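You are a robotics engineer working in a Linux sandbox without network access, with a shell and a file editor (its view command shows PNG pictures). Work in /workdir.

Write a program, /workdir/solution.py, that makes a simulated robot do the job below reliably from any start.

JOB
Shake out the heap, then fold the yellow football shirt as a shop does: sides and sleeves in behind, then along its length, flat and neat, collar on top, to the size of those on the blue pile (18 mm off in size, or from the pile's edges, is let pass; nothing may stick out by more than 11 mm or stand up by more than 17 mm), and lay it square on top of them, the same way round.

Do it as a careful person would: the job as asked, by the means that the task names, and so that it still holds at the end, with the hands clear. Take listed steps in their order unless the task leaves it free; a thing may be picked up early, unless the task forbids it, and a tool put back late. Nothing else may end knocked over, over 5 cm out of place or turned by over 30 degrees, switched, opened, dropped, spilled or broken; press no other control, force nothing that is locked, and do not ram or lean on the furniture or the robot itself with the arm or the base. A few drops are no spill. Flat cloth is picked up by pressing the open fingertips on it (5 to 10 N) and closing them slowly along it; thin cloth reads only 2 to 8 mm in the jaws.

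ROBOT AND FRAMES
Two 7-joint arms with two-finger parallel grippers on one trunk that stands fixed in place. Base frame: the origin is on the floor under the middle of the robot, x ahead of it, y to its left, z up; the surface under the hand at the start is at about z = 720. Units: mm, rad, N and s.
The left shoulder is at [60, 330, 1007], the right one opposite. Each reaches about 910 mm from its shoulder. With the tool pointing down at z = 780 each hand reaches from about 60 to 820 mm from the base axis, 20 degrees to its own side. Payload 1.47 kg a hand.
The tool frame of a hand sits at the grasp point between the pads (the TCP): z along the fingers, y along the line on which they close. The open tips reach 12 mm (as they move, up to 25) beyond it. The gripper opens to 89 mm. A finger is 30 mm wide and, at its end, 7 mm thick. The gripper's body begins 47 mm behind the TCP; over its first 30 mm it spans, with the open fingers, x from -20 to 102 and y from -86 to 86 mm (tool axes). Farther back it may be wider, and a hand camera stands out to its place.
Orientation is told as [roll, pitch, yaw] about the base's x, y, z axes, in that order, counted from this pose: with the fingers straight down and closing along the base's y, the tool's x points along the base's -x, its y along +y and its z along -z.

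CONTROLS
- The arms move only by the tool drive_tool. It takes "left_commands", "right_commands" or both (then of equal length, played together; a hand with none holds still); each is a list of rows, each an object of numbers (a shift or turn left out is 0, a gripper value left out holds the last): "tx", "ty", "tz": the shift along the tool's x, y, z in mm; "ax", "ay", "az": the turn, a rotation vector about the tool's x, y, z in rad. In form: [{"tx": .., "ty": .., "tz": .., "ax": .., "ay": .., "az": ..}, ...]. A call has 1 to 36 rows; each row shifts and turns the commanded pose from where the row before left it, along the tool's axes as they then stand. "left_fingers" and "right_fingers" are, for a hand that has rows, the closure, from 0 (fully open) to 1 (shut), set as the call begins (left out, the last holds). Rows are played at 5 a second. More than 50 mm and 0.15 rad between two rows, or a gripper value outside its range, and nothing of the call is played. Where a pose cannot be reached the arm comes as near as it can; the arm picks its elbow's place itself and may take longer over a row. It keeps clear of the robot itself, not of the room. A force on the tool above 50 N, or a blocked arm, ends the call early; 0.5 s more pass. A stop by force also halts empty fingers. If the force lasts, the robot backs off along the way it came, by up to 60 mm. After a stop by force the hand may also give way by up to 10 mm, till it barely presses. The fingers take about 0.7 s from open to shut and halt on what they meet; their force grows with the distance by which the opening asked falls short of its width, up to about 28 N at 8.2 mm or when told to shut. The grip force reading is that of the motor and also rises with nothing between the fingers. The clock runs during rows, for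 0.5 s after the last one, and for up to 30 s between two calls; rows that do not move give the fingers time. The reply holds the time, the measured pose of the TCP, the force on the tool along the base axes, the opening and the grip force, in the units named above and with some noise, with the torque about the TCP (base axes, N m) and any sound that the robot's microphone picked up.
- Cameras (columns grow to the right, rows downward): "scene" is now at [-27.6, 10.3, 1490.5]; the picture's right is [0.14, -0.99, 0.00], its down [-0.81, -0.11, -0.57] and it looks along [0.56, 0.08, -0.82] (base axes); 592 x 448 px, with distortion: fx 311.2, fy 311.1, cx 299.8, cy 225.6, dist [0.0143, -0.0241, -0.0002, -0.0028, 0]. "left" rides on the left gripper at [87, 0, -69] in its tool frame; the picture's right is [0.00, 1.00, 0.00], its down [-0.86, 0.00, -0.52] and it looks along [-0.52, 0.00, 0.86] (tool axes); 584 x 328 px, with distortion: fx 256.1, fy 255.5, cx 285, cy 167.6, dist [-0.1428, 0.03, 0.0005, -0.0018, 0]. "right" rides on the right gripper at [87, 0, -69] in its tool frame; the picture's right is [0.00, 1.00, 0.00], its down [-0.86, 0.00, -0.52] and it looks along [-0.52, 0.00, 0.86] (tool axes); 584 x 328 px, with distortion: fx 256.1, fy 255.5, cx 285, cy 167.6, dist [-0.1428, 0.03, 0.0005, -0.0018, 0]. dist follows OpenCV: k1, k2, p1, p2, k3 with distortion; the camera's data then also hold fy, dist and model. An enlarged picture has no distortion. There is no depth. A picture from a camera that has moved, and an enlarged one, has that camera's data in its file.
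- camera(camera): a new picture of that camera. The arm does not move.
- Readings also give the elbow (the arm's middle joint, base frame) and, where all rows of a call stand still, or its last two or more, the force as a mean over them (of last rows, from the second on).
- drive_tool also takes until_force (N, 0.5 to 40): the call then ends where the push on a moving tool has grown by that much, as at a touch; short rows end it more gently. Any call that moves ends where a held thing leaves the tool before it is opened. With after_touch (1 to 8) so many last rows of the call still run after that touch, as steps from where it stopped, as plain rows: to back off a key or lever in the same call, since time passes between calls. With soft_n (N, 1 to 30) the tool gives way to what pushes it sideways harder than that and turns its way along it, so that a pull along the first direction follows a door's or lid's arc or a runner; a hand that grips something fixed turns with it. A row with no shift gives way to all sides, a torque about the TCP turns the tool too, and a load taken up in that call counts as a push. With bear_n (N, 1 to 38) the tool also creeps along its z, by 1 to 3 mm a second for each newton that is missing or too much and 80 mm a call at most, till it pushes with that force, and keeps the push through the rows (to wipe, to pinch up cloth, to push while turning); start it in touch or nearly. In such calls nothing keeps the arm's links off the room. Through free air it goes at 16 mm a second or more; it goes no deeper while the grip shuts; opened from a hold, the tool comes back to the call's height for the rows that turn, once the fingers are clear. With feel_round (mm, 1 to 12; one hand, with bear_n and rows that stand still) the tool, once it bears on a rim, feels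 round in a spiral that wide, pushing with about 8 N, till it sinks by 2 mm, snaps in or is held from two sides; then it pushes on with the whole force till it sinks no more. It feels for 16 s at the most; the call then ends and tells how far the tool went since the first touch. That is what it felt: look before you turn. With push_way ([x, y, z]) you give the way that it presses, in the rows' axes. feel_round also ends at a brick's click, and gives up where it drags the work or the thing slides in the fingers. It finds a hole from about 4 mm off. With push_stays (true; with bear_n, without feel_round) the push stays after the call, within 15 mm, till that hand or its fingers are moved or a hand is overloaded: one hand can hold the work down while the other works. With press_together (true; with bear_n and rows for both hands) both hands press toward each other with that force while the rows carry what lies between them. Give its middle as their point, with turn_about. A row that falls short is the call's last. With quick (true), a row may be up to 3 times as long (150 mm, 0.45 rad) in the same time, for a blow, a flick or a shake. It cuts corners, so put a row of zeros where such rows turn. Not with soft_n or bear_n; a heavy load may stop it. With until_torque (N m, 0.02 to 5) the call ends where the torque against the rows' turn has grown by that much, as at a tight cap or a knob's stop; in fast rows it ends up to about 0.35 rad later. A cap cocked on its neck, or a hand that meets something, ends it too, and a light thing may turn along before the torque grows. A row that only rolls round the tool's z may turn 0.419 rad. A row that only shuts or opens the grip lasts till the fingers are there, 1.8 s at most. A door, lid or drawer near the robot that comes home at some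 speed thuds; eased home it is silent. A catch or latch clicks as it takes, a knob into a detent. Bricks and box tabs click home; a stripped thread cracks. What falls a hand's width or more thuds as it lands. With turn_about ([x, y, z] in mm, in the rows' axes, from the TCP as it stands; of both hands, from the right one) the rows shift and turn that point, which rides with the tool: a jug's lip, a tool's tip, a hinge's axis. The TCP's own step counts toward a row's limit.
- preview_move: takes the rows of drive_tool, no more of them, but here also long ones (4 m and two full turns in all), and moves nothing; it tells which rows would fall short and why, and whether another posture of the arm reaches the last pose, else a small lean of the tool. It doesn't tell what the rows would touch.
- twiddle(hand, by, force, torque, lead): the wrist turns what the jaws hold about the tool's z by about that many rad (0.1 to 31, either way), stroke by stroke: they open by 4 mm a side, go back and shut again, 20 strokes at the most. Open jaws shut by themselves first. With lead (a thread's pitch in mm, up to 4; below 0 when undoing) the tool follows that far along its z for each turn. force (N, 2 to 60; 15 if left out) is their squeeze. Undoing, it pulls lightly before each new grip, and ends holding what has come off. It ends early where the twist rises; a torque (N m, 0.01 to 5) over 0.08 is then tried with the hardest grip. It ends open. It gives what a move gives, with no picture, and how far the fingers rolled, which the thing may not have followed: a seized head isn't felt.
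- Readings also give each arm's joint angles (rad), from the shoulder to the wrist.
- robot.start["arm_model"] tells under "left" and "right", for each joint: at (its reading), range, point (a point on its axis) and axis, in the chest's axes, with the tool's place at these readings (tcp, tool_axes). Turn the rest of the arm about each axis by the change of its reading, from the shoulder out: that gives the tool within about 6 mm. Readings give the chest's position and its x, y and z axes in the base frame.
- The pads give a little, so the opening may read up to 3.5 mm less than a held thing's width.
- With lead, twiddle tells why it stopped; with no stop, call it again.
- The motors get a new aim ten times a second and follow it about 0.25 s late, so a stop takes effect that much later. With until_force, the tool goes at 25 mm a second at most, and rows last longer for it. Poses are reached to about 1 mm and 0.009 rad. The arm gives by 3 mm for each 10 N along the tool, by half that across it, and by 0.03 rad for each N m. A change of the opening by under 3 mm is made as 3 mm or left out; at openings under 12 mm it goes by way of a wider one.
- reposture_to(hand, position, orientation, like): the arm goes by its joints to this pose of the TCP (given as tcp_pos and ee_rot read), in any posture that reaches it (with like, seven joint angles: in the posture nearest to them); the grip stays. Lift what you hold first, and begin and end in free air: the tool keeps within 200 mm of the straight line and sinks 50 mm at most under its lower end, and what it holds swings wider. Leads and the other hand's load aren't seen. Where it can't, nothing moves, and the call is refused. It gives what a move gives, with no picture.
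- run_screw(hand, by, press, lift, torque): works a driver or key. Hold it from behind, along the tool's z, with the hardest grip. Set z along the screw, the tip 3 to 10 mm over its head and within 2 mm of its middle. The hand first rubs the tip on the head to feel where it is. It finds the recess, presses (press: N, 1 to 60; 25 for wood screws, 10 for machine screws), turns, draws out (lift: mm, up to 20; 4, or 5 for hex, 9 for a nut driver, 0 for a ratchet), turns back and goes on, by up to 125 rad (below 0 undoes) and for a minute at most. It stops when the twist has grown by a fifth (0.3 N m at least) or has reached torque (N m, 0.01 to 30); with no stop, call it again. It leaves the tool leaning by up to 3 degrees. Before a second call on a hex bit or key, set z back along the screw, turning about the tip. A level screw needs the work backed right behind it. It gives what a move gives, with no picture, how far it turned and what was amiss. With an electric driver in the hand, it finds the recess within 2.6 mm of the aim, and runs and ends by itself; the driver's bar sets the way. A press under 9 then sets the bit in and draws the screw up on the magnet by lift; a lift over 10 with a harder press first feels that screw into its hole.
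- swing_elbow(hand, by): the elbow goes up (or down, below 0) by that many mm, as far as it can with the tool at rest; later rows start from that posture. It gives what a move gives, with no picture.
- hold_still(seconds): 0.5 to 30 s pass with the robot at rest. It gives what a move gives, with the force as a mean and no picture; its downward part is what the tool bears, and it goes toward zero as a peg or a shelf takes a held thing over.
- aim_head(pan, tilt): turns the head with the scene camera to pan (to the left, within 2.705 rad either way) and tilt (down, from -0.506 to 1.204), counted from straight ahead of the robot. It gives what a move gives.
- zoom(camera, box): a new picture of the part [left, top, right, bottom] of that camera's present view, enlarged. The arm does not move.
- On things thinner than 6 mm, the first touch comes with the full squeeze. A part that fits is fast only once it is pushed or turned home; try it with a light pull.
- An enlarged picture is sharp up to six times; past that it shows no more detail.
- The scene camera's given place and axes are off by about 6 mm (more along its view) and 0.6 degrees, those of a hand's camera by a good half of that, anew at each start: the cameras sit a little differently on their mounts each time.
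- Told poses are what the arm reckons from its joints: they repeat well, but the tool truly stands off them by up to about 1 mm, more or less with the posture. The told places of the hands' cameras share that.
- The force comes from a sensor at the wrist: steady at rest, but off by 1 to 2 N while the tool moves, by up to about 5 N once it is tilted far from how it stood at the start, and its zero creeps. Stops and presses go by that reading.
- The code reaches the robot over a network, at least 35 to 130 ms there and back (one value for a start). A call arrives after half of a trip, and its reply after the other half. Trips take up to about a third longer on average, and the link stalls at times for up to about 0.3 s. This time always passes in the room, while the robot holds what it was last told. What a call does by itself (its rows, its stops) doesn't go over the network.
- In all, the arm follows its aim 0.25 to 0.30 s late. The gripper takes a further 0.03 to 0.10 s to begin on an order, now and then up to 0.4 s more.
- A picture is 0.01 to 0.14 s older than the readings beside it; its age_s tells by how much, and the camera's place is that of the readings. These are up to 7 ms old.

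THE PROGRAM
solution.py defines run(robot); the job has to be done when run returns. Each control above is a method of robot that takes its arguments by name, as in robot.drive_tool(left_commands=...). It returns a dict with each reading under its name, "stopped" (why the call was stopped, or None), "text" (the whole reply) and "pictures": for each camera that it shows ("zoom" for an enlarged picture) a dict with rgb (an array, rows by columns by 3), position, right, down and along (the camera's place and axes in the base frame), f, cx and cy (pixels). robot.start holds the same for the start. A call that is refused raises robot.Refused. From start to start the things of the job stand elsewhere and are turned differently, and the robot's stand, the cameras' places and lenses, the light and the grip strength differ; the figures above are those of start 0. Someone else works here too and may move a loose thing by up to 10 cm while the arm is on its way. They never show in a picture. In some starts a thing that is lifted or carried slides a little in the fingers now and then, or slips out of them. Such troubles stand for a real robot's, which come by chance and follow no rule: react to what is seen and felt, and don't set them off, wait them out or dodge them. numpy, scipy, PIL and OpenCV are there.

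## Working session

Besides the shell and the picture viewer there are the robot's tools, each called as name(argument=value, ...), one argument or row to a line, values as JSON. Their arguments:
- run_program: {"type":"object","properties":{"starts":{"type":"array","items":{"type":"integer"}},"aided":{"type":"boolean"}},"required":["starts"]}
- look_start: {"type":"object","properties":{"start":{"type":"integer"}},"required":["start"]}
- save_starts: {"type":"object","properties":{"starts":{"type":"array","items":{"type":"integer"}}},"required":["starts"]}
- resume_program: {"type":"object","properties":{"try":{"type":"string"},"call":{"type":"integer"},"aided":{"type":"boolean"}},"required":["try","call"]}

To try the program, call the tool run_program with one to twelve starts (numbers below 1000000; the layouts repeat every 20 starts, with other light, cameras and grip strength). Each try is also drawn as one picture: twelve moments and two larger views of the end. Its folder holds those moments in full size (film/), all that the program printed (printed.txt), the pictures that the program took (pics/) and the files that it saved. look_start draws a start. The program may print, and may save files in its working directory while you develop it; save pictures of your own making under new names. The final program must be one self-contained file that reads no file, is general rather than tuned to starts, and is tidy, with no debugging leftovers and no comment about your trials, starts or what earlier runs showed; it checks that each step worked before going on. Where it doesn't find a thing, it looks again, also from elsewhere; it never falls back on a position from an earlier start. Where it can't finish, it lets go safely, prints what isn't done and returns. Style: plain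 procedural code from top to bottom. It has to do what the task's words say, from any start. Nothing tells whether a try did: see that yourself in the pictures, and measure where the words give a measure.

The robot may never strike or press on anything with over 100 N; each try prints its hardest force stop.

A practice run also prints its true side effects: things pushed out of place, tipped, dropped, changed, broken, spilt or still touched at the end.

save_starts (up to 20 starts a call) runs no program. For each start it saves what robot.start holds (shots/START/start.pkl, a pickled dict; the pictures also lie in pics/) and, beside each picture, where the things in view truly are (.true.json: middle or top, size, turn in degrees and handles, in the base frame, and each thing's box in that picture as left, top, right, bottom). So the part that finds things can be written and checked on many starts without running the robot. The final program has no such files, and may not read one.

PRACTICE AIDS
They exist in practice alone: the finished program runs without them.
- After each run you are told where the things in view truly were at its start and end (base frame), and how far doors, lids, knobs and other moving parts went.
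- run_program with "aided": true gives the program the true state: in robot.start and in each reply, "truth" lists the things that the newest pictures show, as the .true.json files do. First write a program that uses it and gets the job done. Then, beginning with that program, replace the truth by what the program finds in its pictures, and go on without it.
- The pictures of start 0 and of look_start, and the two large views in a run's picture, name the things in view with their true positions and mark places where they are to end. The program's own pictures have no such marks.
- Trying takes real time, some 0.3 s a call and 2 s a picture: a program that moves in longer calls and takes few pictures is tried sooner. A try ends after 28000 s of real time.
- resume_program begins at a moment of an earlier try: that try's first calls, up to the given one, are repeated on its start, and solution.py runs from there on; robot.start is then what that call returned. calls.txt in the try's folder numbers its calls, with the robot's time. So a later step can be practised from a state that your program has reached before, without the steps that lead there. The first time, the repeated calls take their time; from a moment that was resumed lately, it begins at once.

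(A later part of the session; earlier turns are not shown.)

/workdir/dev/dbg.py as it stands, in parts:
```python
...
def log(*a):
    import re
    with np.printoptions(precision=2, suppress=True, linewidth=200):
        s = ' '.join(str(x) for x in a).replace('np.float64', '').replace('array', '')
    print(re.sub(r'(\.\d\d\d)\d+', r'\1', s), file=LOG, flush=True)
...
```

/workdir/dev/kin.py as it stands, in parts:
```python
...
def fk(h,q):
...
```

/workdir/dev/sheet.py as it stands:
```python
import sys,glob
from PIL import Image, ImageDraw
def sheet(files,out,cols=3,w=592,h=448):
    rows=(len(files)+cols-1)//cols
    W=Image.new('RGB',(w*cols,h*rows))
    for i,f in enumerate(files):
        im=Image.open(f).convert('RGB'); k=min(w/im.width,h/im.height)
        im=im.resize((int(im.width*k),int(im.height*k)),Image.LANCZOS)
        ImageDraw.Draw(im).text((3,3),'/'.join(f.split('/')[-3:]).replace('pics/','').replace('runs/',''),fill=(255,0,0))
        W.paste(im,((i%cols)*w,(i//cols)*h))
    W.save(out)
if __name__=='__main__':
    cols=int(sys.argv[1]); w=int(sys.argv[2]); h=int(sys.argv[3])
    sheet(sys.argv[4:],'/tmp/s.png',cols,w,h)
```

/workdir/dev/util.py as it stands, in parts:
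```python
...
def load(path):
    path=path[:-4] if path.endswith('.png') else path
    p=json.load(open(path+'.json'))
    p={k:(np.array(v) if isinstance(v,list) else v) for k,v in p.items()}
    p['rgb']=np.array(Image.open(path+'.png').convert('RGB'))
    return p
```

View /tmp/s.png

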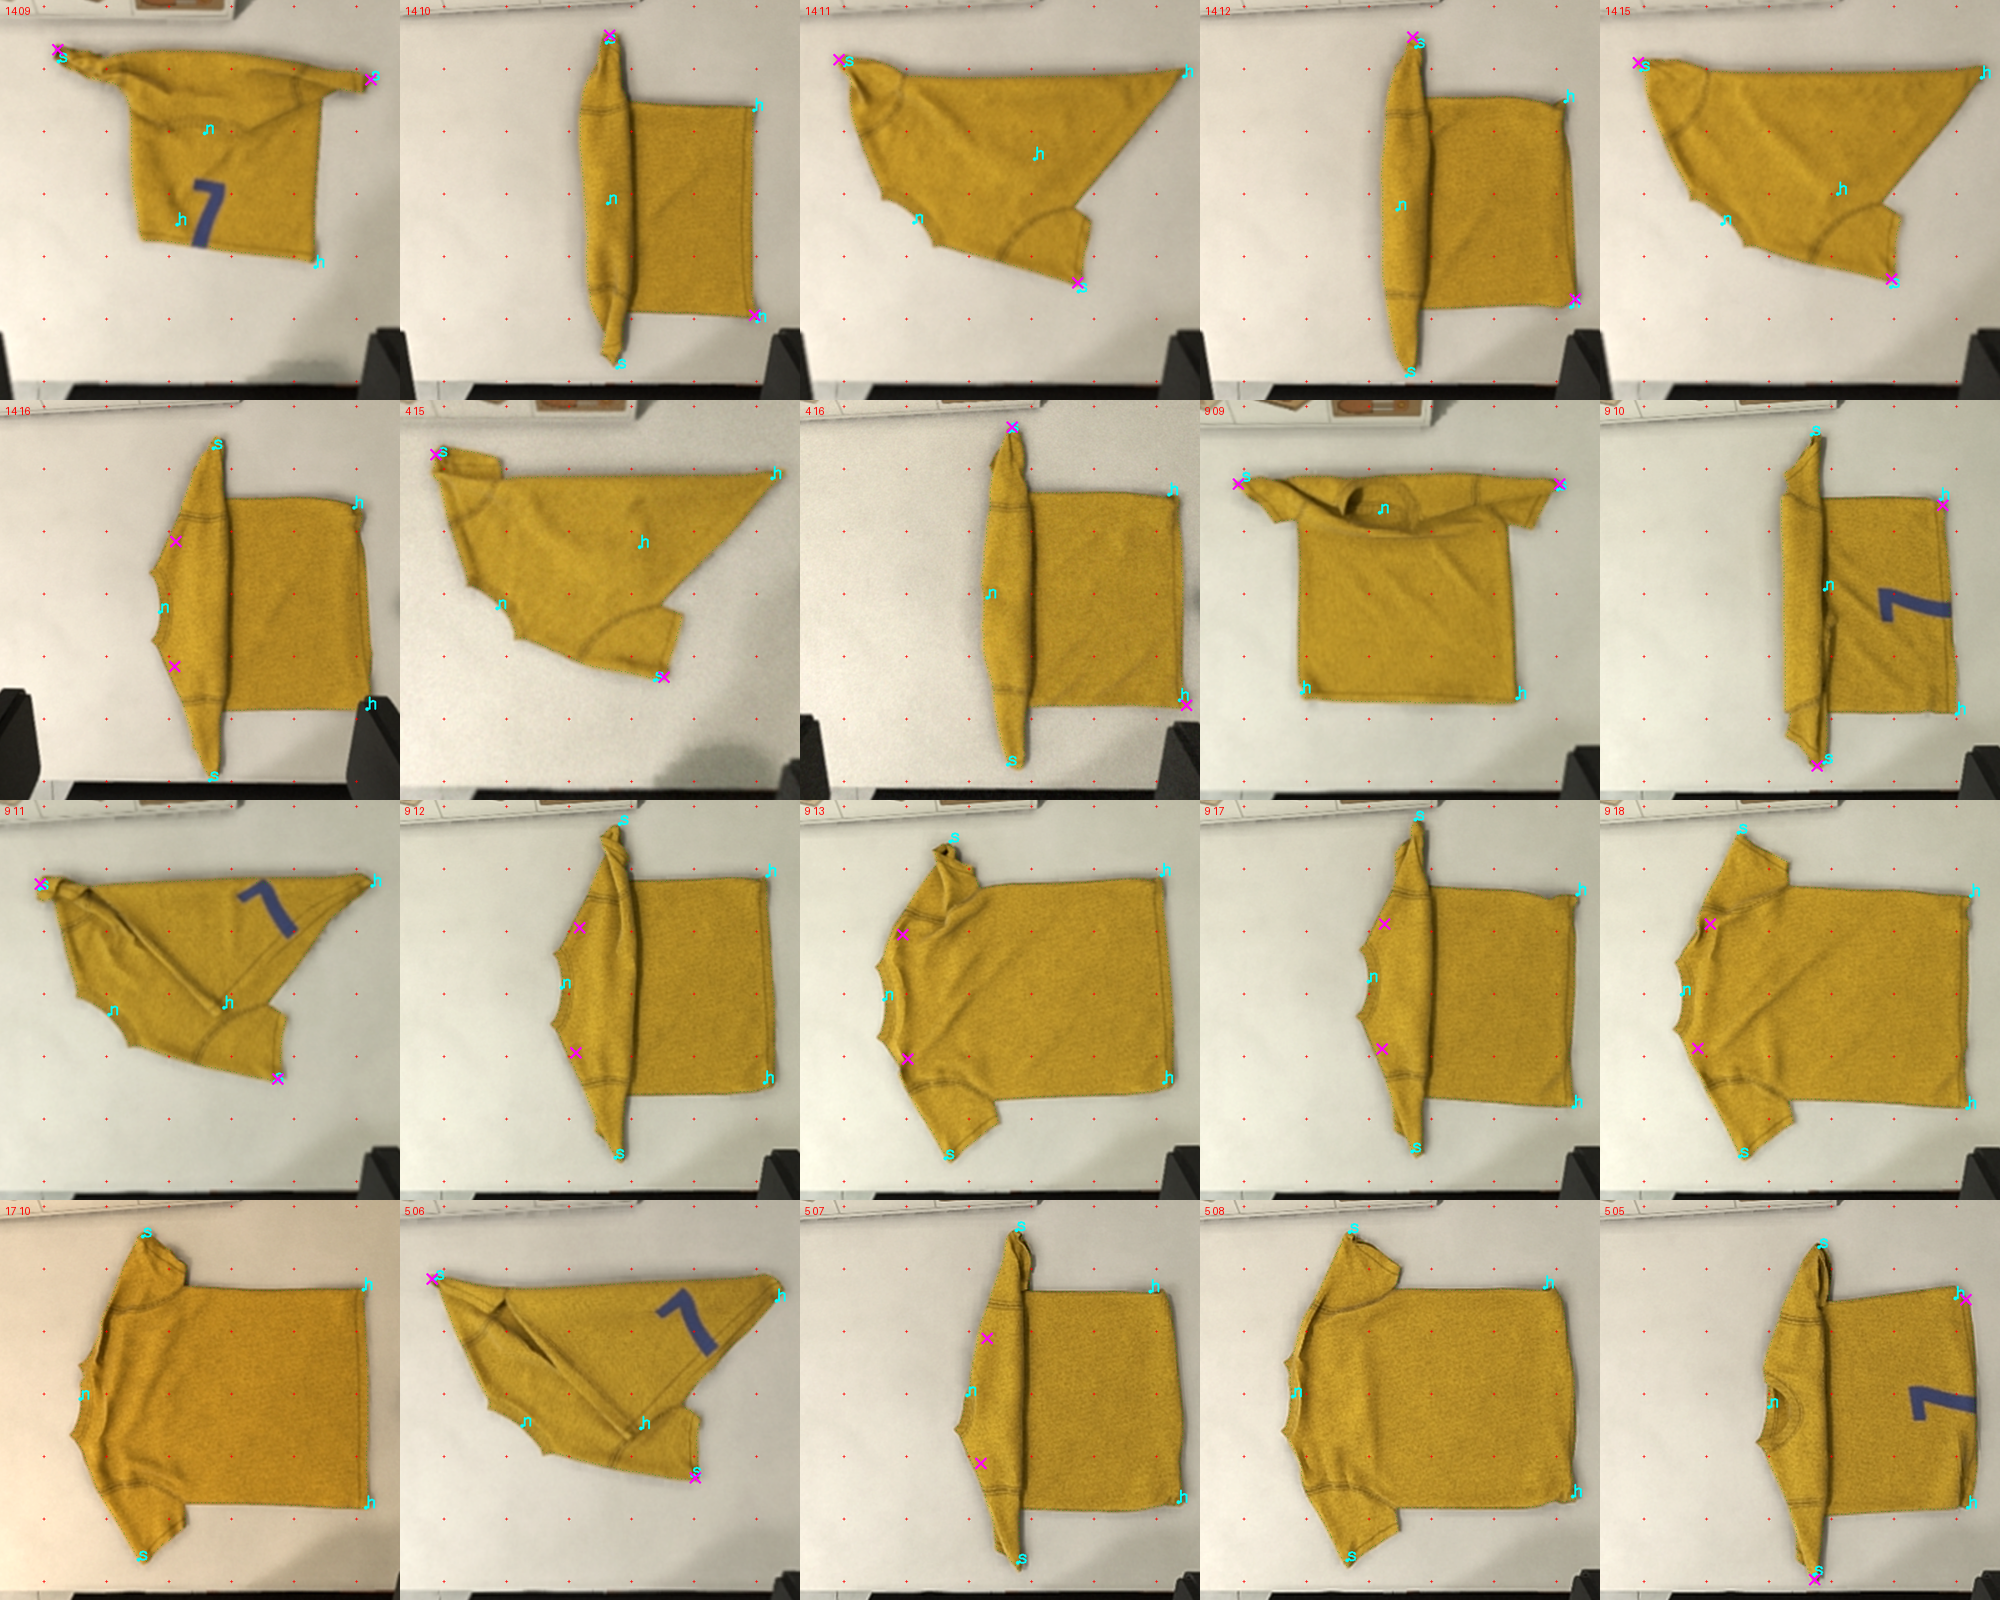

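```bash
cd /workdir/runs; grep -v truth 031_start0/log.txt | cut -c1-150 | sed -n 1,48p; python3 ../dev/sheet.py 3 600 447 031_start0/m01.png 031_start0/m02.png 031_start0/m04.png 020_start0/m*id.png 020_start0/m*at.png 037_start0/m04.png
```

```text
  #1 t=105.1 r=1 drive_tool {'left_fingers': 0.0, 'left_commands': 2, 'right_commands': 2, 'quick': True} 
        l [469.4, 269.1, 1332.4] [0.002, 0.354, 3.142] F [0.2, 0.6, 0.5] o 88.8 q [0.274, -0.194, -0.066, 1.26, -0.084, 1.724, 0.18] e [56.1, 335.3, 1
        r [380.0, -230.0, 1086.2] [-0.003, 0.0, -1.564] F [-0.4, -0.2, -0.2] o 44.8 q [0.061, -0.489, 0.182, 2.152, 0.087, 1.475, -1.365] e [-33.0, -3
  #2 t=106.0 r=1 drive_tool {'left_commands': 1} 
        l [470.5, 269.3, 1330.0] [0.0, 0.351, 3.142] F [0.5, 0.4, 0.1] o 88.8 q [0.274, -0.194, -0.066, 1.265, -0.084, 1.723, 0.178] e [56.1, 335.3, 1
  #3 camera {'camera': 'left'}
look 1 call 3 t 106.0
  #4 t=109.9 r=6 drive_tool {'left_fingers': 0.68, 'right_fingers': 0.68, 'left_commands': 8, 'right_commands': 8, 'quick': True} 
        l [363.9, 412.8, 795.5] [0.0, 0.002, 1.566] F [-0.1, 0.2, -0.2] o 28.4 q [0.602, -0.248, -0.942, 2.78, -0.391, 0.545, -1.562] e [48.8, 388.9, 
        r [360.2, 108.3, 794.7] [-0.002, -0.005, -1.571] F [-0.4, 0.5, -0.2] o 28.8 q [0.447, 0.517, 0.562, 1.969, -0.391, 0.768, -0.333] e [213.0, -2
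  #5 t=111.0 r=10 drive_tool {'left_commands': 1, 'right_commands': 1} 
        l [364.1, 412.9, 751.7] [0.0, 0.002, 1.569] F [0.5, -0.4, -0.1] o 28.4 q [0.812, 0.037, -1.052, 2.803, 0.106, 0.323, -1.916] e [118.0, 335.0, 
        r [360.7, 108.9, 751.1] [0.0, -0.004, -1.569] F [-0.2, -0.1, -0.5] o 28.8 q [0.489, 0.609, 0.506, 1.967, -0.459, 0.682, -0.29] e [228.9, -210.
  #6 t=112.3 r=15 drive_tool {'left_commands': 3, 'right_commands': 3, 'bear_n': 6} 
        l [366.3, 412.7, 746.7] [-0.007, 0.001, 1.565] F [0.0, -1.2, 6.5] o 28.8 q [0.78, 0.084, -0.988, 2.796, 0.251, 0.302, -2.021] e [128.9, 323.9,
        r [361.4, 108.7, 747.1] [0.007, -0.002, -1.571] F [-0.1, -0.7, 5.6] o 28.8 q [0.496, 0.614, 0.497, 1.97, -0.471, 0.667, -0.279] e [230.1, -210
  #7 t=118.1 r=46 drive_tool {'left_fingers': 1.0, 'right_fingers': 1.0, 'left_commands': 2, 'right_commands': 2, 'bear_n': 6} 
        l [366.1, 413.1, 746.9] [-0.003, 0.005, 1.564] F [0.0, -0.3, 7.1] o 2.8 q [0.773, 0.086, -0.984, 2.791, 0.255, 0.309, -2.03] e [129.1, 324.0, 
        r [362.3, 109.0, 747.2] [0.003, 0.0, -1.571] F [0.7, -0.4, 6.1] o 3.2 q [0.492, 0.618, 0.497, 1.967, -0.468, 0.667, -0.284] e [230.8, -210.2, 
  #8 t=122.5 r=67 drive_tool {'left_commands': 17, 'right_commands': 17} 
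        l [715.6, 408.3, 1127.0] [-0.295, -0.043, 1.57] F [0.4, 0.6, -0.5] o 2.4 q [0.375, 0.574, -0.838, 1.044, 0.473, 1.386, -1.906] e [250.0, 297.2
        r [707.0, 96.4, 1118.7] [0.623, 0.37, -1.454] F [0.3, 0.1, -1.0] o 3.2 q [0.279, 0.639, 0.497, 1.091, -0.415, 0.775, -0.792] e [257.2, -248.0,
  #9 t=123.7 r=71 aim_head {'pan': 0.35, 'tilt': 0.9} 
  #10 camera {'camera': 'scene'}
  #11 zoom {'camera': 'scene', 'box': [194, 70, 429, 247]}
  #12 t=128.6 r=95 drive_tool {'left_commands': 19, 'right_commands': 19} 
        l [301.5, 414.0, 753.0] [0.021, 0.003, 1.569] F [0.0, -0.2, -0.1] o 2.4 q [0.581, -0.258, -1.098, 2.955, -0.642, 0.401, -1.47] e [42.1, 397.0,
        r [300.1, 109.3, 750.6] [-0.002, -0.003, -1.578] F [0.2, -0.2, 0.0] o 3.2 q [0.541, 0.536, 0.531, 2.1, -0.459, 0.623, -0.171] e [207.8, -210.0
  #13 t=129.8 r=99 drive_tool {'left_fingers': 0.68, 'right_fingers': 0.68, 'left_commands': 1, 'right_commands': 1} 
        l [302.0, 413.9, 753.2] [0.021, 0.003, 1.569] F [0.1, -0.1, -0.1] o 28.4 q [0.581, -0.258, -1.098, 2.953, -0.641, 0.401, -1.468] e [42.1, 397.
        r [300.1, 109.2, 750.6] [-0.002, -0.003, -1.579] F [0.1, 0.0, -0.3] o 28.0 q [0.539, 0.536, 0.532, 2.1, -0.459, 0.623, -0.173] e [207.8, -210.
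  #14 t=130.9 r=102 drive_tool {'left_commands': 2, 'right_commands': 2} 
        l [303.5, 414.4, 842.7] [0.017, 0.002, 1.569] F [0.2, 0.1, -0.4] o 28.4 q [0.386, -0.721, -0.805, 2.887, -0.639, 0.93, -1.424] e [-79.9, 427.0
        r [300.4, 109.7, 840.9] [0.0, -0.002, -1.578] F [0.3, -0.2, -0.6] o 28.0 q [0.445, 0.337, 0.658, 2.08, -0.283, 0.812, -0.291] e [169.1, -242.9
  #15 t=133.3 r=105 drive_tool {'left_fingers': 0.0, 'left_commands': 8, 'right_commands': 8, 'quick': True} 
        l [469.9, 268.0, 1327.0] [-0.002, 0.348, -3.14] F [0.5, 0.3, 0.5] o 88.8 q [0.253, -0.197, -0.047, 1.279, -0.082, 1.717, 0.182] e [55.0, 334.1
        r [378.8, -229.9, 1082.8] [-0.002, -0.001, -1.569] F [0.1, 0.2, -0.2] o 28.0 q [0.093, -0.492, 0.161, 2.166, 0.075, 1.466, -1.346] e [-32.9, -
  #16 t=134.2 r=105 drive_tool {'left_commands': 1} 
        l [469.9, 268.2, 1327.1] [-0.002, 0.348, -3.14] F [0.6, 0.1, -0.1] o 88.8 q [0.255, -0.197, -0.047, 1.279, -0.082, 1.719, 0.182] e [55.0, 334.
  #17 zoom {'camera': 'left', 'box': [120, 10, 470, 260]}
look 2 call 17 t 134.2
  #18 t=137.8 r=109 drive_tool {'left_fingers': 0.68, 'right_fingers': 0.68, 'left_commands': 8, 'right_commands': 8, 'quick': True} 
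        l [653.8, 473.7, 796.6] [0.002, 0.003, -1.569] F [0.5, 0.3, 1.7] o 28.8 q [-0.014, 0.689, -0.276, 1.599, 0.222, 0.883, 1.201] e [285.0, 347.0,
        r [653.4, 36.9, 795.4] [-0.002, 0.058, -1.573] F [0.6, 0.0, 1.6] o 28.0 q [0.387, 1.009, 0.276, 1.044, -0.204, 1.087, -0.942] e [309.1, -213.0
  #19 t=138.7 r=112 drive_tool {'left_commands': 1, 'right_commands': 1} 
        l [652.7, 472.8, 750.1] [-0.001, 0.003, -1.572] F [0.0, 1.5, 0.0] o 28.8 q [-0.023, 0.768, -0.258, 1.607, 0.244, 0.799, 1.187] e [299.9, 349.0
        r [652.2, 34.5, 748.3] [-0.005, 0.056, -1.573] F [-0.9, -0.6, 5.1] o 28.4 q [0.387, 1.073, 0.265, 1.061, -0.215, 1.009, -0.941] e [315.0, -210
  #20 t=139.9 r=119 drive_tool {'left_commands': 3, 'right_commands': 3, 'bear_n': 6} 
```

View /tmp/s.png

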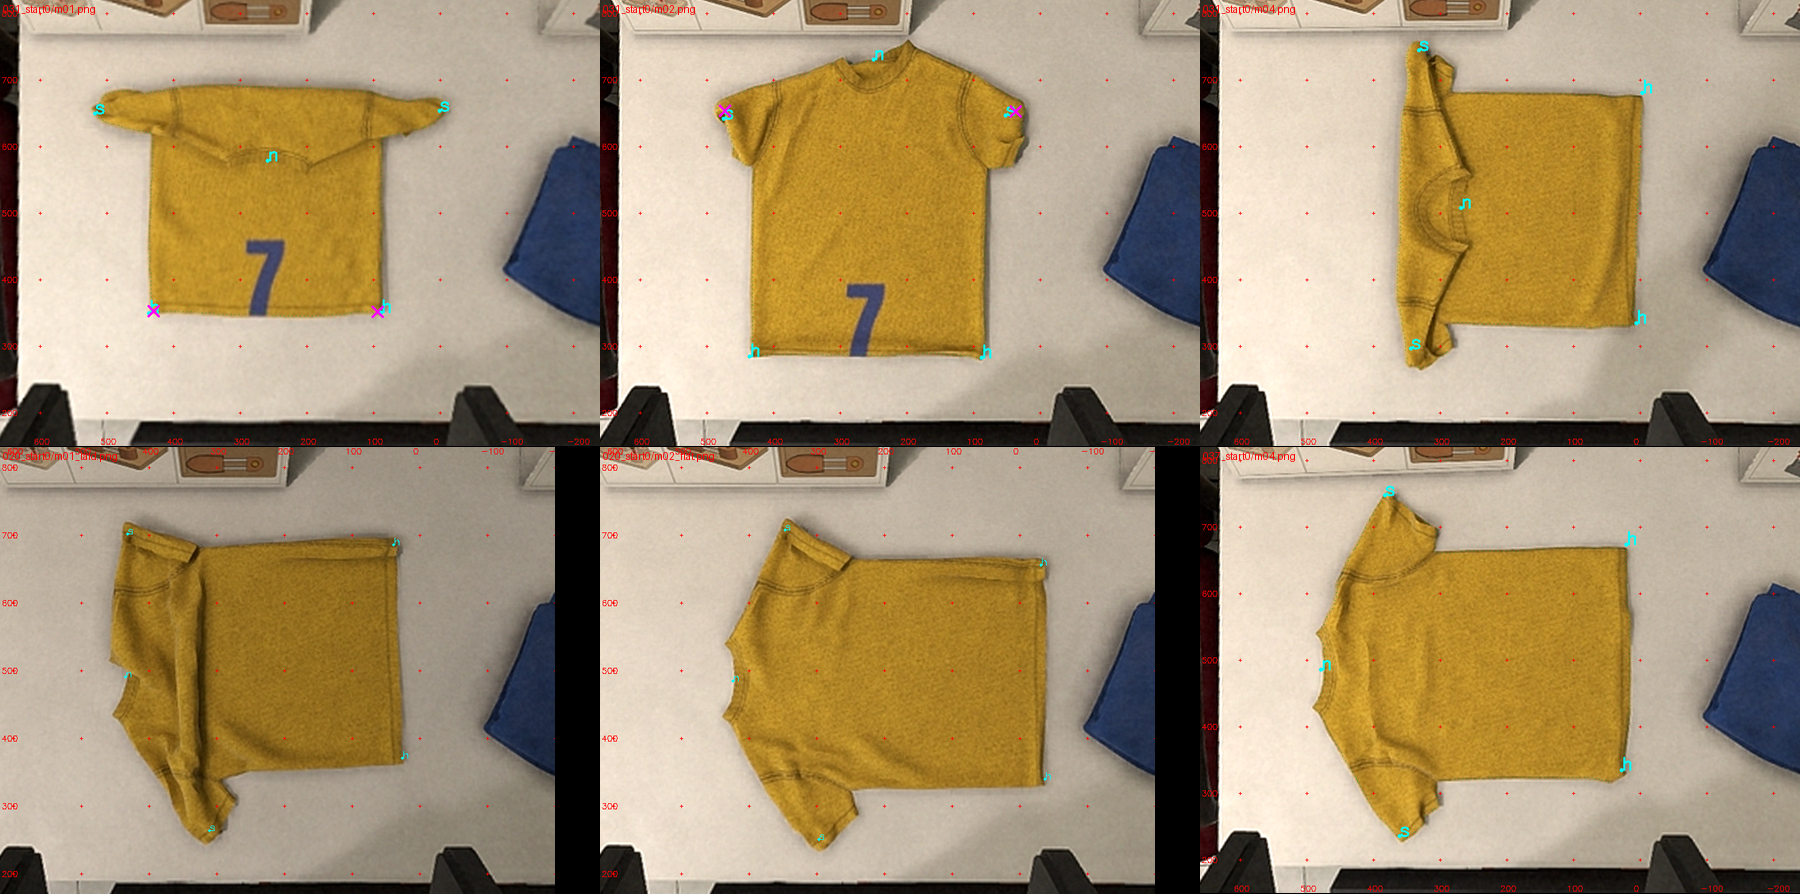

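```bash
cd /workdir/runs; ls 040_start5 040_start5/film; cat ../dev/kin.py; tail -n 25 040_start5/printed.txt | cut -c1-250; python3 - <<'E'
import pickle
s=pickle.load(open('/workdir/shots/5/start.pkl','rb'))
import pprint; pprint.pprint(s['arm_model']['right'],width=200,compact=True)
E
f=$(ls 040_start5/film/*); python3 ../dev/sheet.py 2 900 675 $(echo "$f" | tail -n 4)
```

```text
040_start5:
c_end.png
c_hang.png
c_top.png
c_top2.png
calls.txt
end.pkl
film
film.png
k01.npz
k02.npz
k03.npz
k04.npz
k05.npz
k06.npz
k07.npz
k08.npz
k09.npz
k10.npz
k11.npz
k12.npz
log.txt
m01.png
m02.png
m03.png
m04.png
m05.png
m06.png
m07.png
m08.png
m09.png
m10.png
m11.png
m12.png
pics
printed.txt
solution.py
v01.png
v02.png
v03.png
v04.png
v05.png
v06.png
v07.png
v08.png
v09.png
v10.png
v11.png
v12.png

040_start5/film:
00_0s.png
01_27s.png
02_45s.png
03_69s.png
04_94s.png
05_112s.png
06_144s.png
07_170s.png
08_214s.png
09_273s.png
10_324s.png
11_359s.png
import numpy as np, pickle
from scipy.spatial.transform import Rotation as Rot
from scipy.optimize import least_squares
D=pickle.load(open('/workdir/shots/0/start.pkl','rb'))
DOWN = np.diag([-1.0, 1.0, -1.0])
def tool(yaw=0.0, pitch=0.0, roll=0.0):
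    return Rot.from_euler("xyz", [roll, pitch, yaw]).as_matrix() @ DOWN
def rotm(a,t):
    K=np.array([[0,-a[2],a[1]],[a[2],0,-a[0]],[-a[1],a[0],0]])
    return np.eye(3)+np.sin(t)*K+(1-np.cos(t))*K@K
def fk(h,q):
    m=D['arm_model'][h]; R=np.eye(3); t=np.zeros(3); pts=[]
    for i in range(7):
        p=np.array(m['point'][i]); a=np.array(m['axis'][i]); a=a/np.linalg.norm(a)
        pts.append(R@p+t)
        Q=rotm(a,q[i]-m['at'][i])
        t=t+R@(p-Q@p); R=R@Q
    off=np.array([0,0,1007.])
    return R@np.array(m['tcp'])+t+off, R@np.array(m['tool_axes']).T, np.array(pts)+off
def ik(h,p,R,q0=None,w=1.0):
    m=D['arm_model'][h]; rg=np.array(m['range'])
    if q0 is None: q0=np.array([0.7,0,0,2,0,1.2,0.])
    def f(q):
        a,A,_=fk(h,q)
        return np.r_[a-p,200*Rot.from_matrix(A.T@R).as_rotvec(),w*(q-q0)*np.array([.3,.1,1,.1,.5,.1,.05])]
    s=least_squares(f,np.clip(q0,rg[:,0]+.01,rg[:,1]-.01),bounds=(rg[:,0],rg[:,1]))
    return s.x,np.linalg.norm(s.fun[:6])
if __name__=='__main__':
    np.set_printoptions(precision=2,suppress=True)
    for h in ('left','right'):
        p,R,pts=fk(h,np.zeros(7)); print(h,p,R,pts,sep='\n')
    print(fk('left',[0.778, 0.368, -0.157, 2.201, 0.103, 0.579, -2.594]))
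{'at': [0.06877, 0.18413, 0.43651, 1.74428, -0.08186, 1.23255, -2.6152],
 'axis': [[0.0, 0.0, 1.0], [-0.0688, 0.9976, 0.0], [0.1827, 0.0126, 0.9831], [-0.477, 0.8755, 0.0774], [0.8153, 0.4737, -0.3331], [-0.5023, 0.8647, 0.0004], [-0.0014, -0.0003, -1.0]],
 'point': [[60.0, -330.0, 0.0], [60.0, -330.0, 0.0], [113.5, -326.3, 288.0], [158.7, -300.9, 279.3], [463.3, -131.3, 238.1], [463.3, -131.3, 238.1], [528.9, -93.1, 141.0]],
 'range': [[-3.05433, 3.05433], [-2.02458, 2.05949], [-3.05433, 3.05433], [-0.05236, 3.15905], [-3.05433, 3.05433], [-1.65806, 3.10669], [-3.05433, 3.05433]],
 'slides': [False, False, False, False, False, False, False],
 'tcp': [528.7, -93.2, -8.8],
 'tool_axes': [[-1.0, 0.0002, 0.0014], [0.0002, 1.0, -0.0003], [-0.0014, -0.0003, -1.0]]}
```

View /tmp/s.png

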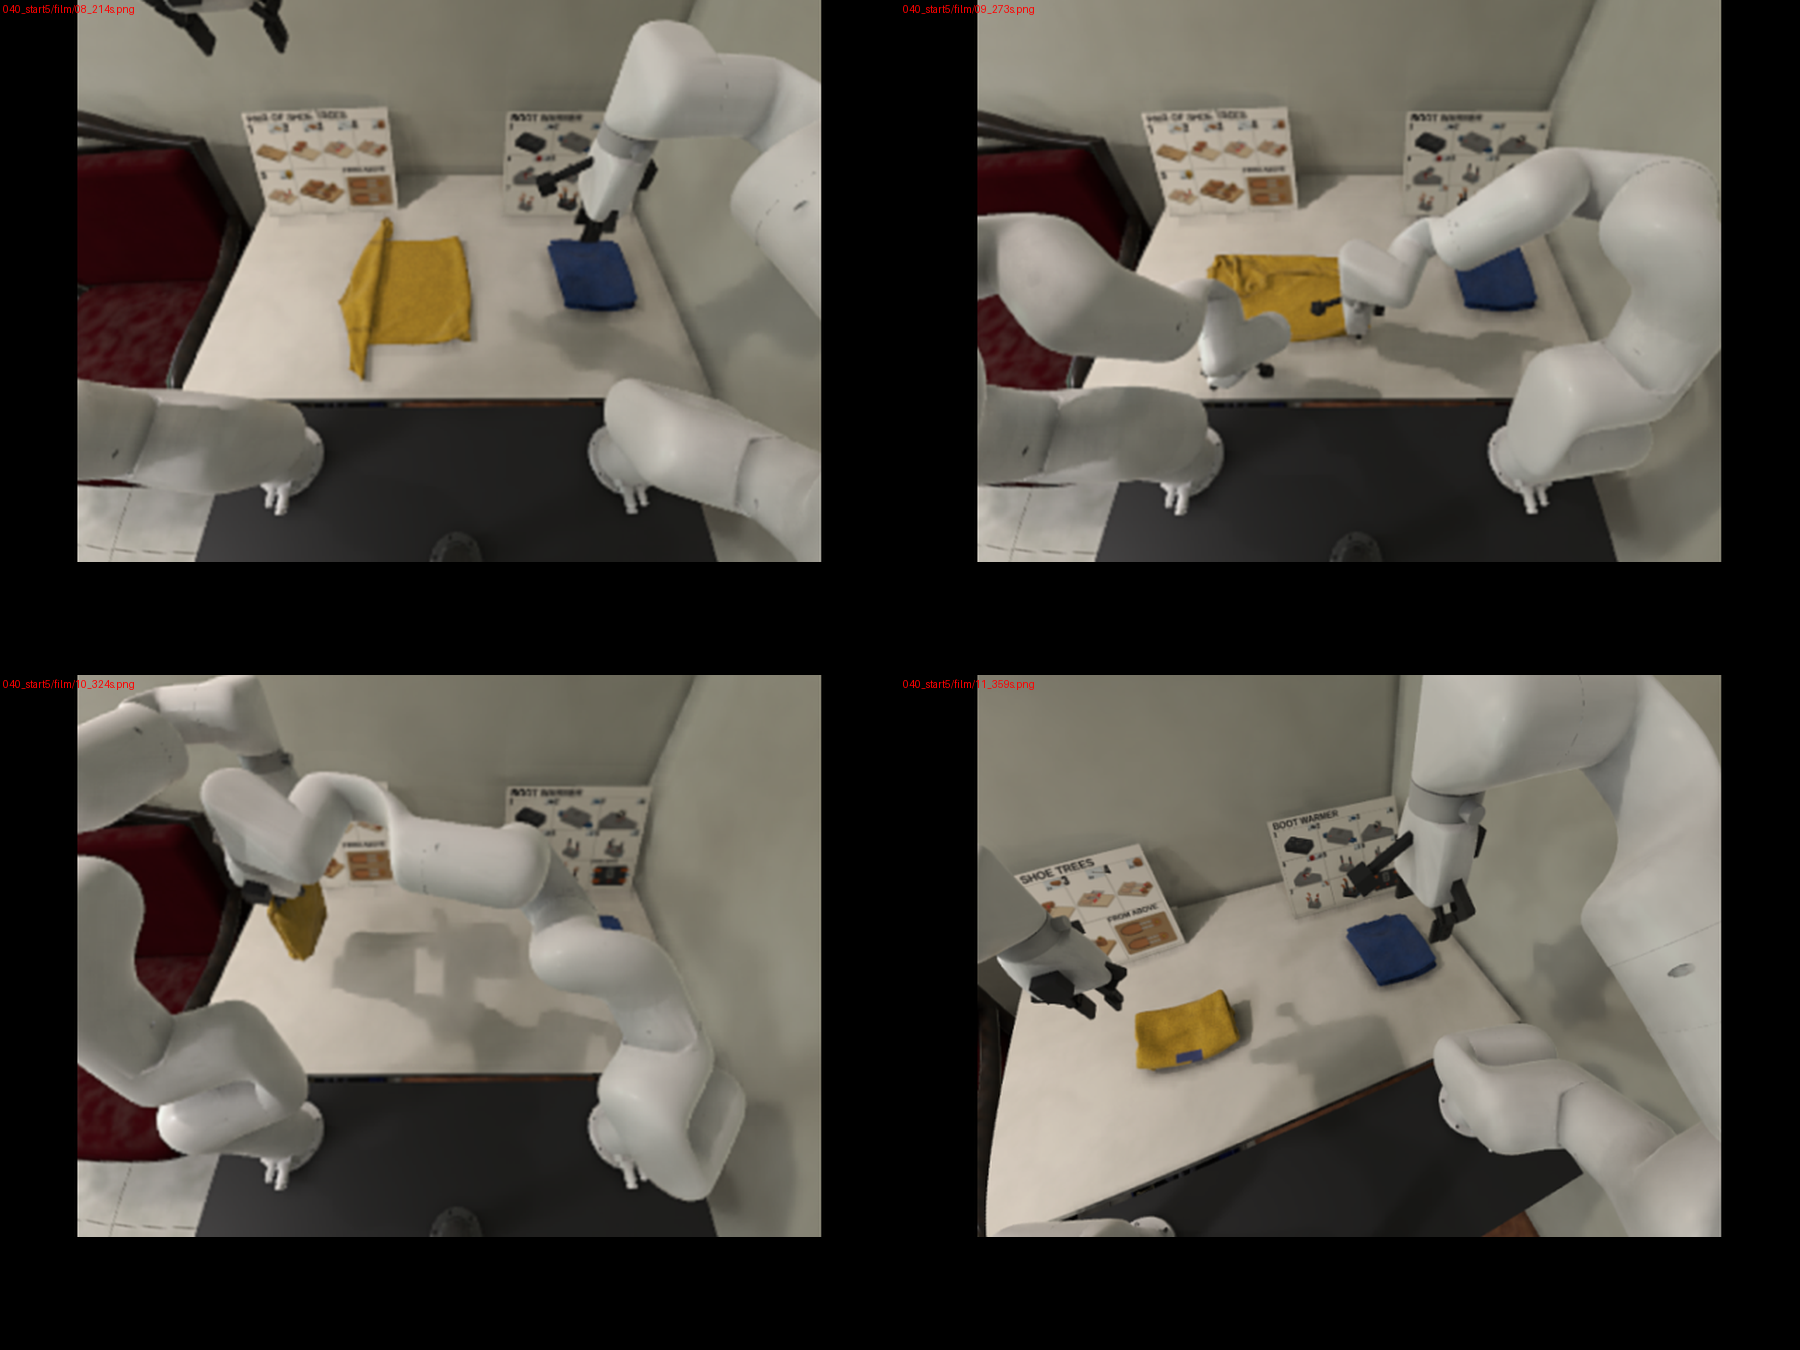

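```bash
cd /workdir/dev; cat > swivel.py <<'E'
import sys,re,numpy as np
from kin import fk
def swivel(h,q):
    p,R,pts=fk(h,np.array(q)); s,e,w=pts[1],pts[3],pts[5]
    a=(w-s)/np.linalg.norm(w-s); up=np.array([0,0,1.])-a[2]*a; up/=np.linalg.norm(up); side=np.cross(up,a)
    return np.degrees(np.arctan2((e-s)@side,(e-s)@up))
if __name__=='__main__':
  hand=sys.argv[2] if len(sys.argv)>2 else 'r'
  lo,hi=map(int,sys.argv[3:5]) if len(sys.argv)>3 else (0,9999)
  for l in open('/workdir/runs/%s/log.txt'%sys.argv[1]):
    m=re.match(r'  #(\d+)',l)
    if m: n=int(m.group(1))
    if l.startswith('        %s ['%hand) and lo<=n<=hi:
        v=[eval(x) for x in re.findall(r'\[[^\]]*\]',l)]
        print(n,np.round(v[0]).astype(int),np.round(v[1],1),'q',np.round(v[3],1),'e',np.round(v[4]).astype(int),'sw %.0f'%swivel({'r':'right','l':'left'}[hand],v[3]))
E
python3 swivel.py 040_start5 r 100 190 | cut -c1-150
```

```text
100 [373 105 752] [-0.   0.  -2.4] q [ 0.3  0.7  0.7  2.  -0.6  0.7  0.6] e [ 254 -233 1211] sw -23
101 [373 106 746] [-0.   0.  -2.4] q [ 0.3  0.7  0.7  2.  -0.6  0.7  0.6] e [ 256 -230 1208] sw -23
102 [374 106 746] [-0.   0.  -2.4] q [ 0.3  0.7  0.7  1.9 -0.6  0.7  0.6] e [ 255 -229 1208] sw -23
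103 [373 104 765] [-0.   0.  -2.4] q [ 0.3  0.6  0.7  2.  -0.6  0.7  0.6] e [ 248 -236 1218] sw -22
104 [ 491  -75 1192] [-0.   0.  -1.6] q [-0.2  0.3  1.   1.1 -0.3  1.8 -0.9] e [ 184 -310 1277] sw -22
105 [ 491  -85 1192] [-0.   0.  -1.6] q [-0.2  0.3  1.   1.2 -0.2  1.8 -0.9] e [ 177 -314 1280] sw -20
106 [ 491  -96 1192] [-0.   0.  -1.6] q [-0.3  0.3  1.   1.2 -0.2  1.8 -0.9] e [ 171 -316 1283] sw -18
107 [ 491 -106 1191] [-0.   0.  -1.6] q [-0.3  0.2  1.   1.2 -0.2  1.8 -1. ] e [ 163 -319 1286] sw -16
108 [ 491 -115 1192] [-0.   0.  -1.6] q [-0.4  0.2  1.   1.2 -0.2  1.8 -1. ] e [ 157 -320 1288] sw -14
109 [ 492 -108 1192] [-0.   0.  -1.6] q [-0.3  0.2  1.   1.2 -0.2  1.8 -1. ] e [ 162 -319 1286] sw -16
110 [ 492 -109 1192] [-0.   0.  -1.6] q [-0.4  0.2  1.   1.2 -0.2  1.8 -1. ] e [ 162 -320 1286] sw -16
111 [ 223  -41 1143] [ 0.   0.  -3.1] q [-0.6 -1.1  0.8  1.9  0.7  2.1  0.2] e [-112 -159 1180] sw 86
112 [226 216 753] [-0.3 -0.2 -3.1] q [-1.  -1.1  2.   1.9  1.6  1.2  0.3] e [ -49  -80 1126] sw 55
113 [225 216 753] [-0.3 -0.2 -3.1] q [-1.  -1.1  2.   1.9  1.6  1.2  0.3] e [ -49  -80 1126] sw 55
114 [244 191 837] [-0.3 -0.2 -3.1] q [-0.9 -0.9  1.8  2.   1.4  1.3  0.3] e [ -49 -106 1170] sw 53
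115 [240  98 863] [-0.  -0.  -3.1] q [-0.6 -0.8  1.6  2.2  1.   1.1  0.5] e [ -89 -162 1203] sw 50
116 [ 380 -231 1082] [-0.  -0.  -1.6] q [-0.3 -0.5  0.4  2.2  0.2  1.5 -1.5] e [ -40 -278 1283] sw 20
119 [388 281 805] [0.  0.  3.1] q [ 0.8  1.1  0.6  1.  -0.6  1.2  1.3] e [ 239 -116 1110] sw -32
120 [387 281 755] [ 0.   0.  -3.1] q [ 0.8  1.2  0.6  1.  -0.7  1.1  1.4] e [ 246 -112 1088] sw -33
121 [387 281 750] [ 0.   0.  -3.1] q [ 0.8  1.2  0.6  1.  -0.7  1.1  1.4] e [ 246 -111 1086] sw -33
122 [388 282 747] [0.  0.  3.1] q [ 0.8  1.2  0.6  1.  -0.7  1.1  1.4] e [ 246 -110 1084] sw -33
123 [386 280 762] [ 0.   0.  -3.1] q [ 0.8  1.1  0.6  1.1 -0.7  1.1  1.4] e [ 246 -115 1095] sw -32
124 [385 386 748] [-0.4  0.1  3.1] q [ 0.8  1.3  0.6  0.9 -0.7  0.7  1.4] e [ 236  -93 1045] sw -35
125 [386 387 751] [-0.4  0.1  3.1] q [ 0.8  1.3  0.6  0.9 -0.7  0.7  1.4] e [ 236  -93 1047] sw -35
126 [378 351 828] [-0.4  0.1  3.1] q [ 0.7  1.   0.7  1.2 -0.7  0.7  1.4] e [ 248 -134 1128] sw -32
127 [380  98 860] [-0.  -0.  -3.1] q [ 0.1  0.5  0.9  1.9 -0.5  0.9  1.2] e [ 220 -265 1249] sw -22
128 [ 380 -232 1079] [-0.  -0.  -1.6] q [-0.1 -0.5  0.3  2.2  0.2  1.5 -1.4] e [ -39 -299 1286] sw 15
131 [ 380 -232 1079] [-0.  -0.  -1.6] q [-0.1 -0.5  0.3  2.2  0.2  1.5 -1.4] e [ -39 -299 1286] sw 15
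134 [653  -5 804] [ 0.   0.  -1.6] q [ 0.2  0.9  0.4  1.2 -0.4  1.1 -0.9] e [ 313 -246 1139] sw -20
135 [652  -8 748] [-0.   0.  -1.6] q [ 0.2  1.   0.4  1.2 -0.4  1.  -0.9] e [ 322 -242 1117] sw -20
136 [652  -8 748] [-0.   0.  -1.6] q [ 0.2  1.   0.4  1.2 -0.4  1.  -0.9] e [ 323 -243 1116] sw -20
137 [652  -7 747] [ 0.   0.  -1.6] q [ 0.2  1.   0.4  1.2 -0.4  1.  -0.9] e [ 322 -242 1117] sw -20
138 [651  -8 764] [-0.  -0.  -1.6] q [ 0.3  1.   0.4  1.2 -0.4  1.  -0.9] e [ 319 -242 1125] sw -19
139 [541  -6 757] [-0.  -0.  -1.6] q [ 0.2  0.7  0.4  1.7 -0.4  0.8 -0.7] e [ 277 -260 1199] sw -16
140 [541  -6 756] [-0.  -0.  -1.6] q [ 0.2  0.7  0.4  1.7 -0.4  0.8 -0.7] e [ 277 -260 1198] sw -16
141 [541  -6 846] [-0.  -0.  -1.6] q [ 0.2  0.6  0.5  1.7 -0.3  1.  -0.8] e [ 246 -272 1232] sw -15
142 [ 380 -228 1084] [ 0.   0.  -1.6] q [-0.1 -0.5  0.3  2.2  0.2  1.5 -1.4] e [ -39 -304 1287] sw 14
145 [345  -6 803] [-0.  -0.  -1.6] q [ 0.   0.2  0.8  2.4 -0.3  0.6 -0.5] e [ 162 -289 1284] sw -10
146 [345  -6 752] [-0.  -0.  -1.6] q [ 0.1  0.4  0.7  2.4 -0.5  0.5 -0.3] e [ 204 -278 1262] sw -14
147 [346  -6 747] [ 0.  -0.  -1.6] q [ 0.2  0.4  0.7  2.4 -0.5  0.5 -0.3] e [ 206 -275 1260] sw -14
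148 [346  -6 746] [ 0.  -0.  -1.6] q [ 0.2  0.4  0.7  2.4 -0.5  0.5 -0.3] e [ 207 -276 1260] sw -14
149 [346  -7 767] [-0.  -0.  -1.6] q [ 0.1  0.3  0.7  2.4 -0.4  0.6 -0.4] e [ 192 -282 1270] sw -13
150 [434  -8 756] [-0.  -0.  -1.6] q [ 0.1  0.5  0.6  2.1 -0.5  0.6 -0.5] e [ 240 -281 1239] sw -17
151 [434  -8 756] [-0.  -0.  -1.6] q [ 0.1  0.5  0.6  2.1 -0.5  0.6 -0.5] e [ 240 -281 1239] sw -17
152 [434  -7 846] [-0.  -0.  -1.6] q [ 0.   0.3  0.7  2.1 -0.3  0.8 -0.6] e [ 190 -294 1272] sw -13
153 [ 381 -229 1083] [-0.  -0.  -1.6] q [-0.2 -0.5  0.4  2.2  0.2  1.5 -1.5] e [ -39 -286 1284] sw 18
156 [405 -17 806] [-0.1  0.1  3.1] q [-1.3 -0.4  2.   2.3  0.7  0.6  0.3] e [  64 -180 1264] sw 22
157 [405 -17 754] [-0.1  0.1  3.1] q [-1.5 -0.5  2.3  2.3  0.9  0.5  0.1] e [  79 -147 1241] sw 23
158 [406 -16 749] [-0.1  0.1  3.1] q [-1.5 -0.6  2.3  2.3  0.9  0.5  0.1] e [  81 -142 1237] sw 24
159 [407 -15 750] [-0.1  0.1  3.1] q [-1.5 -0.6  2.3  2.3  1.   0.5  0.1] e [  81 -143 1238] sw 24
160 [406 -16 768] [-0.1  0.1  3.1] q [-1.4 -0.5  2.2  2.3  0.9  0.5  0.2] e [  73 -153 1246] sw 23
161 [422 392 764] [-0.4  0.3  3. ] q [-1.7 -1.4  2.4  0.9  0.9  0.7  0.8] e [ 128  -41 1031] sw 44
162 [422 391 763] [-0.4  0.3  3. ] q [-1.7 -1.4  2.4  0.9  0.9  0.7  0.8] e [ 127  -41 1032] sw 44
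163 [397 356 842] [-0.4  0.3  3. ] q [-1.5 -1.1  2.3  1.3  0.9  0.6  0.7] e [  77  -55 1119] sw 39
165 [ 438 -289 1113] [0.  0.3 3.1] q [-0.5 -0.6  0.4  2.2  0.3  1.2 -0.1] e [ -51 -245 1270] sw 25
166 [ 437 -290 1112] [0.  0.3 3.1] q [-0.5 -0.6  0.4  2.2  0.3  1.2 -0.2] e [ -52 -245 1269] sw 25
168 [ 440 -379 1113] [0.  0.3 3.1] q [-0.5 -0.6  0.3  2.2  0.2  1.2 -0.3] e [ -34 -259 1280] sw 14
169 [ 440 -379 1112] [0.  0.3 3.1] q [-0.5 -0.6  0.3  2.2  0.2  1.2 -0.3] e [ -35 -258 1280] sw 14
171 [ 379 -230 1083] [-0.  -0.  -1.6] q [-0.2 -0.5  0.3  2.2  0.2  1.5 -1.4] e [ -39 -296 1286] sw 16
174 [424 224 804] [-0.1  0.1  3.1] q [ 0.6  0.8  0.6  1.5 -0.7  0.9  1.5] e [ 253 -172 1170] sw -25
175 [424 225 754] [-0.1  0.1  3.1] q [ 0.6  0.9  0.6  1.5 -0.7  0.8  1.5] e [ 261 -162 1148] sw -25
176 [425 226 748] [-0.1  0.1  3.1] q [ 0.6  0.9  0.5  1.5 -0.7  0.8  1.5] e [ 262 -160 1145] sw -25
177 [425 227 753] [-0.1  0.1  3.1] q [ 0.6  0.9  0.6  1.5 -0.7  0.8  1.5] e [ 261 -161 1147] sw -25
178 [424 225 769] [-0.1  0.1  3.1] q [ 0.6  0.9  0.6  1.5 -0.7  0.8  1.5] e [ 257 -163 1156] sw -24
179 [ 426  340 1046] [-0.4  0.3  3. ] q [ 0.8  0.8  0.6  0.9 -0.7  1.1  1.4] e [ 205 -132 1175] sw -27
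180 [ 632 -450 1059] [-0.   0.1 -1.5] q [-0.6  0.5  0.6  1.2 -0.1  1.5 -1.7] e [ 217 -411 1247] sw -16
184 [ 632 -449 1060] [ 0.   0.1 -1.5] q [-0.9  0.6  1.1  1.2 -0.5  1.6 -1.6] e [ 215 -457 1227] sw -38
185 [468 117 830] [ 0.   0.  -1.5] q [ 0.1  0.8  0.9  1.6 -0.7  1.  -0.4] e [ 291 -263 1182] sw -37
186 [468 122 834] [ 0.   0.1 -1.5] q [ 0.1  0.8  0.9  1.6 -0.7  1.  -0.4] e [ 290 -263 1183] sw -37
187 [470 105 915] [-0.   0.  -1.5] q [ 0.1  0.7  1.   1.6 -0.6  1.2 -0.4] e [ 268 -273 1212] sw -35
189 [ 443 -383 1114] [-0.   0.3 -3.1] q [-0.8 -0.6  0.5  2.2  0.4  1.3 -0.5] e [ -14 -216 1272] sw 25
190 [ 442 -385 1114] [-0.   0.3 -3.1] q [-0.8 -0.6  0.5  2.2  0.4  1.3 -0.5] e [ -14 -216 1272] sw 25
```

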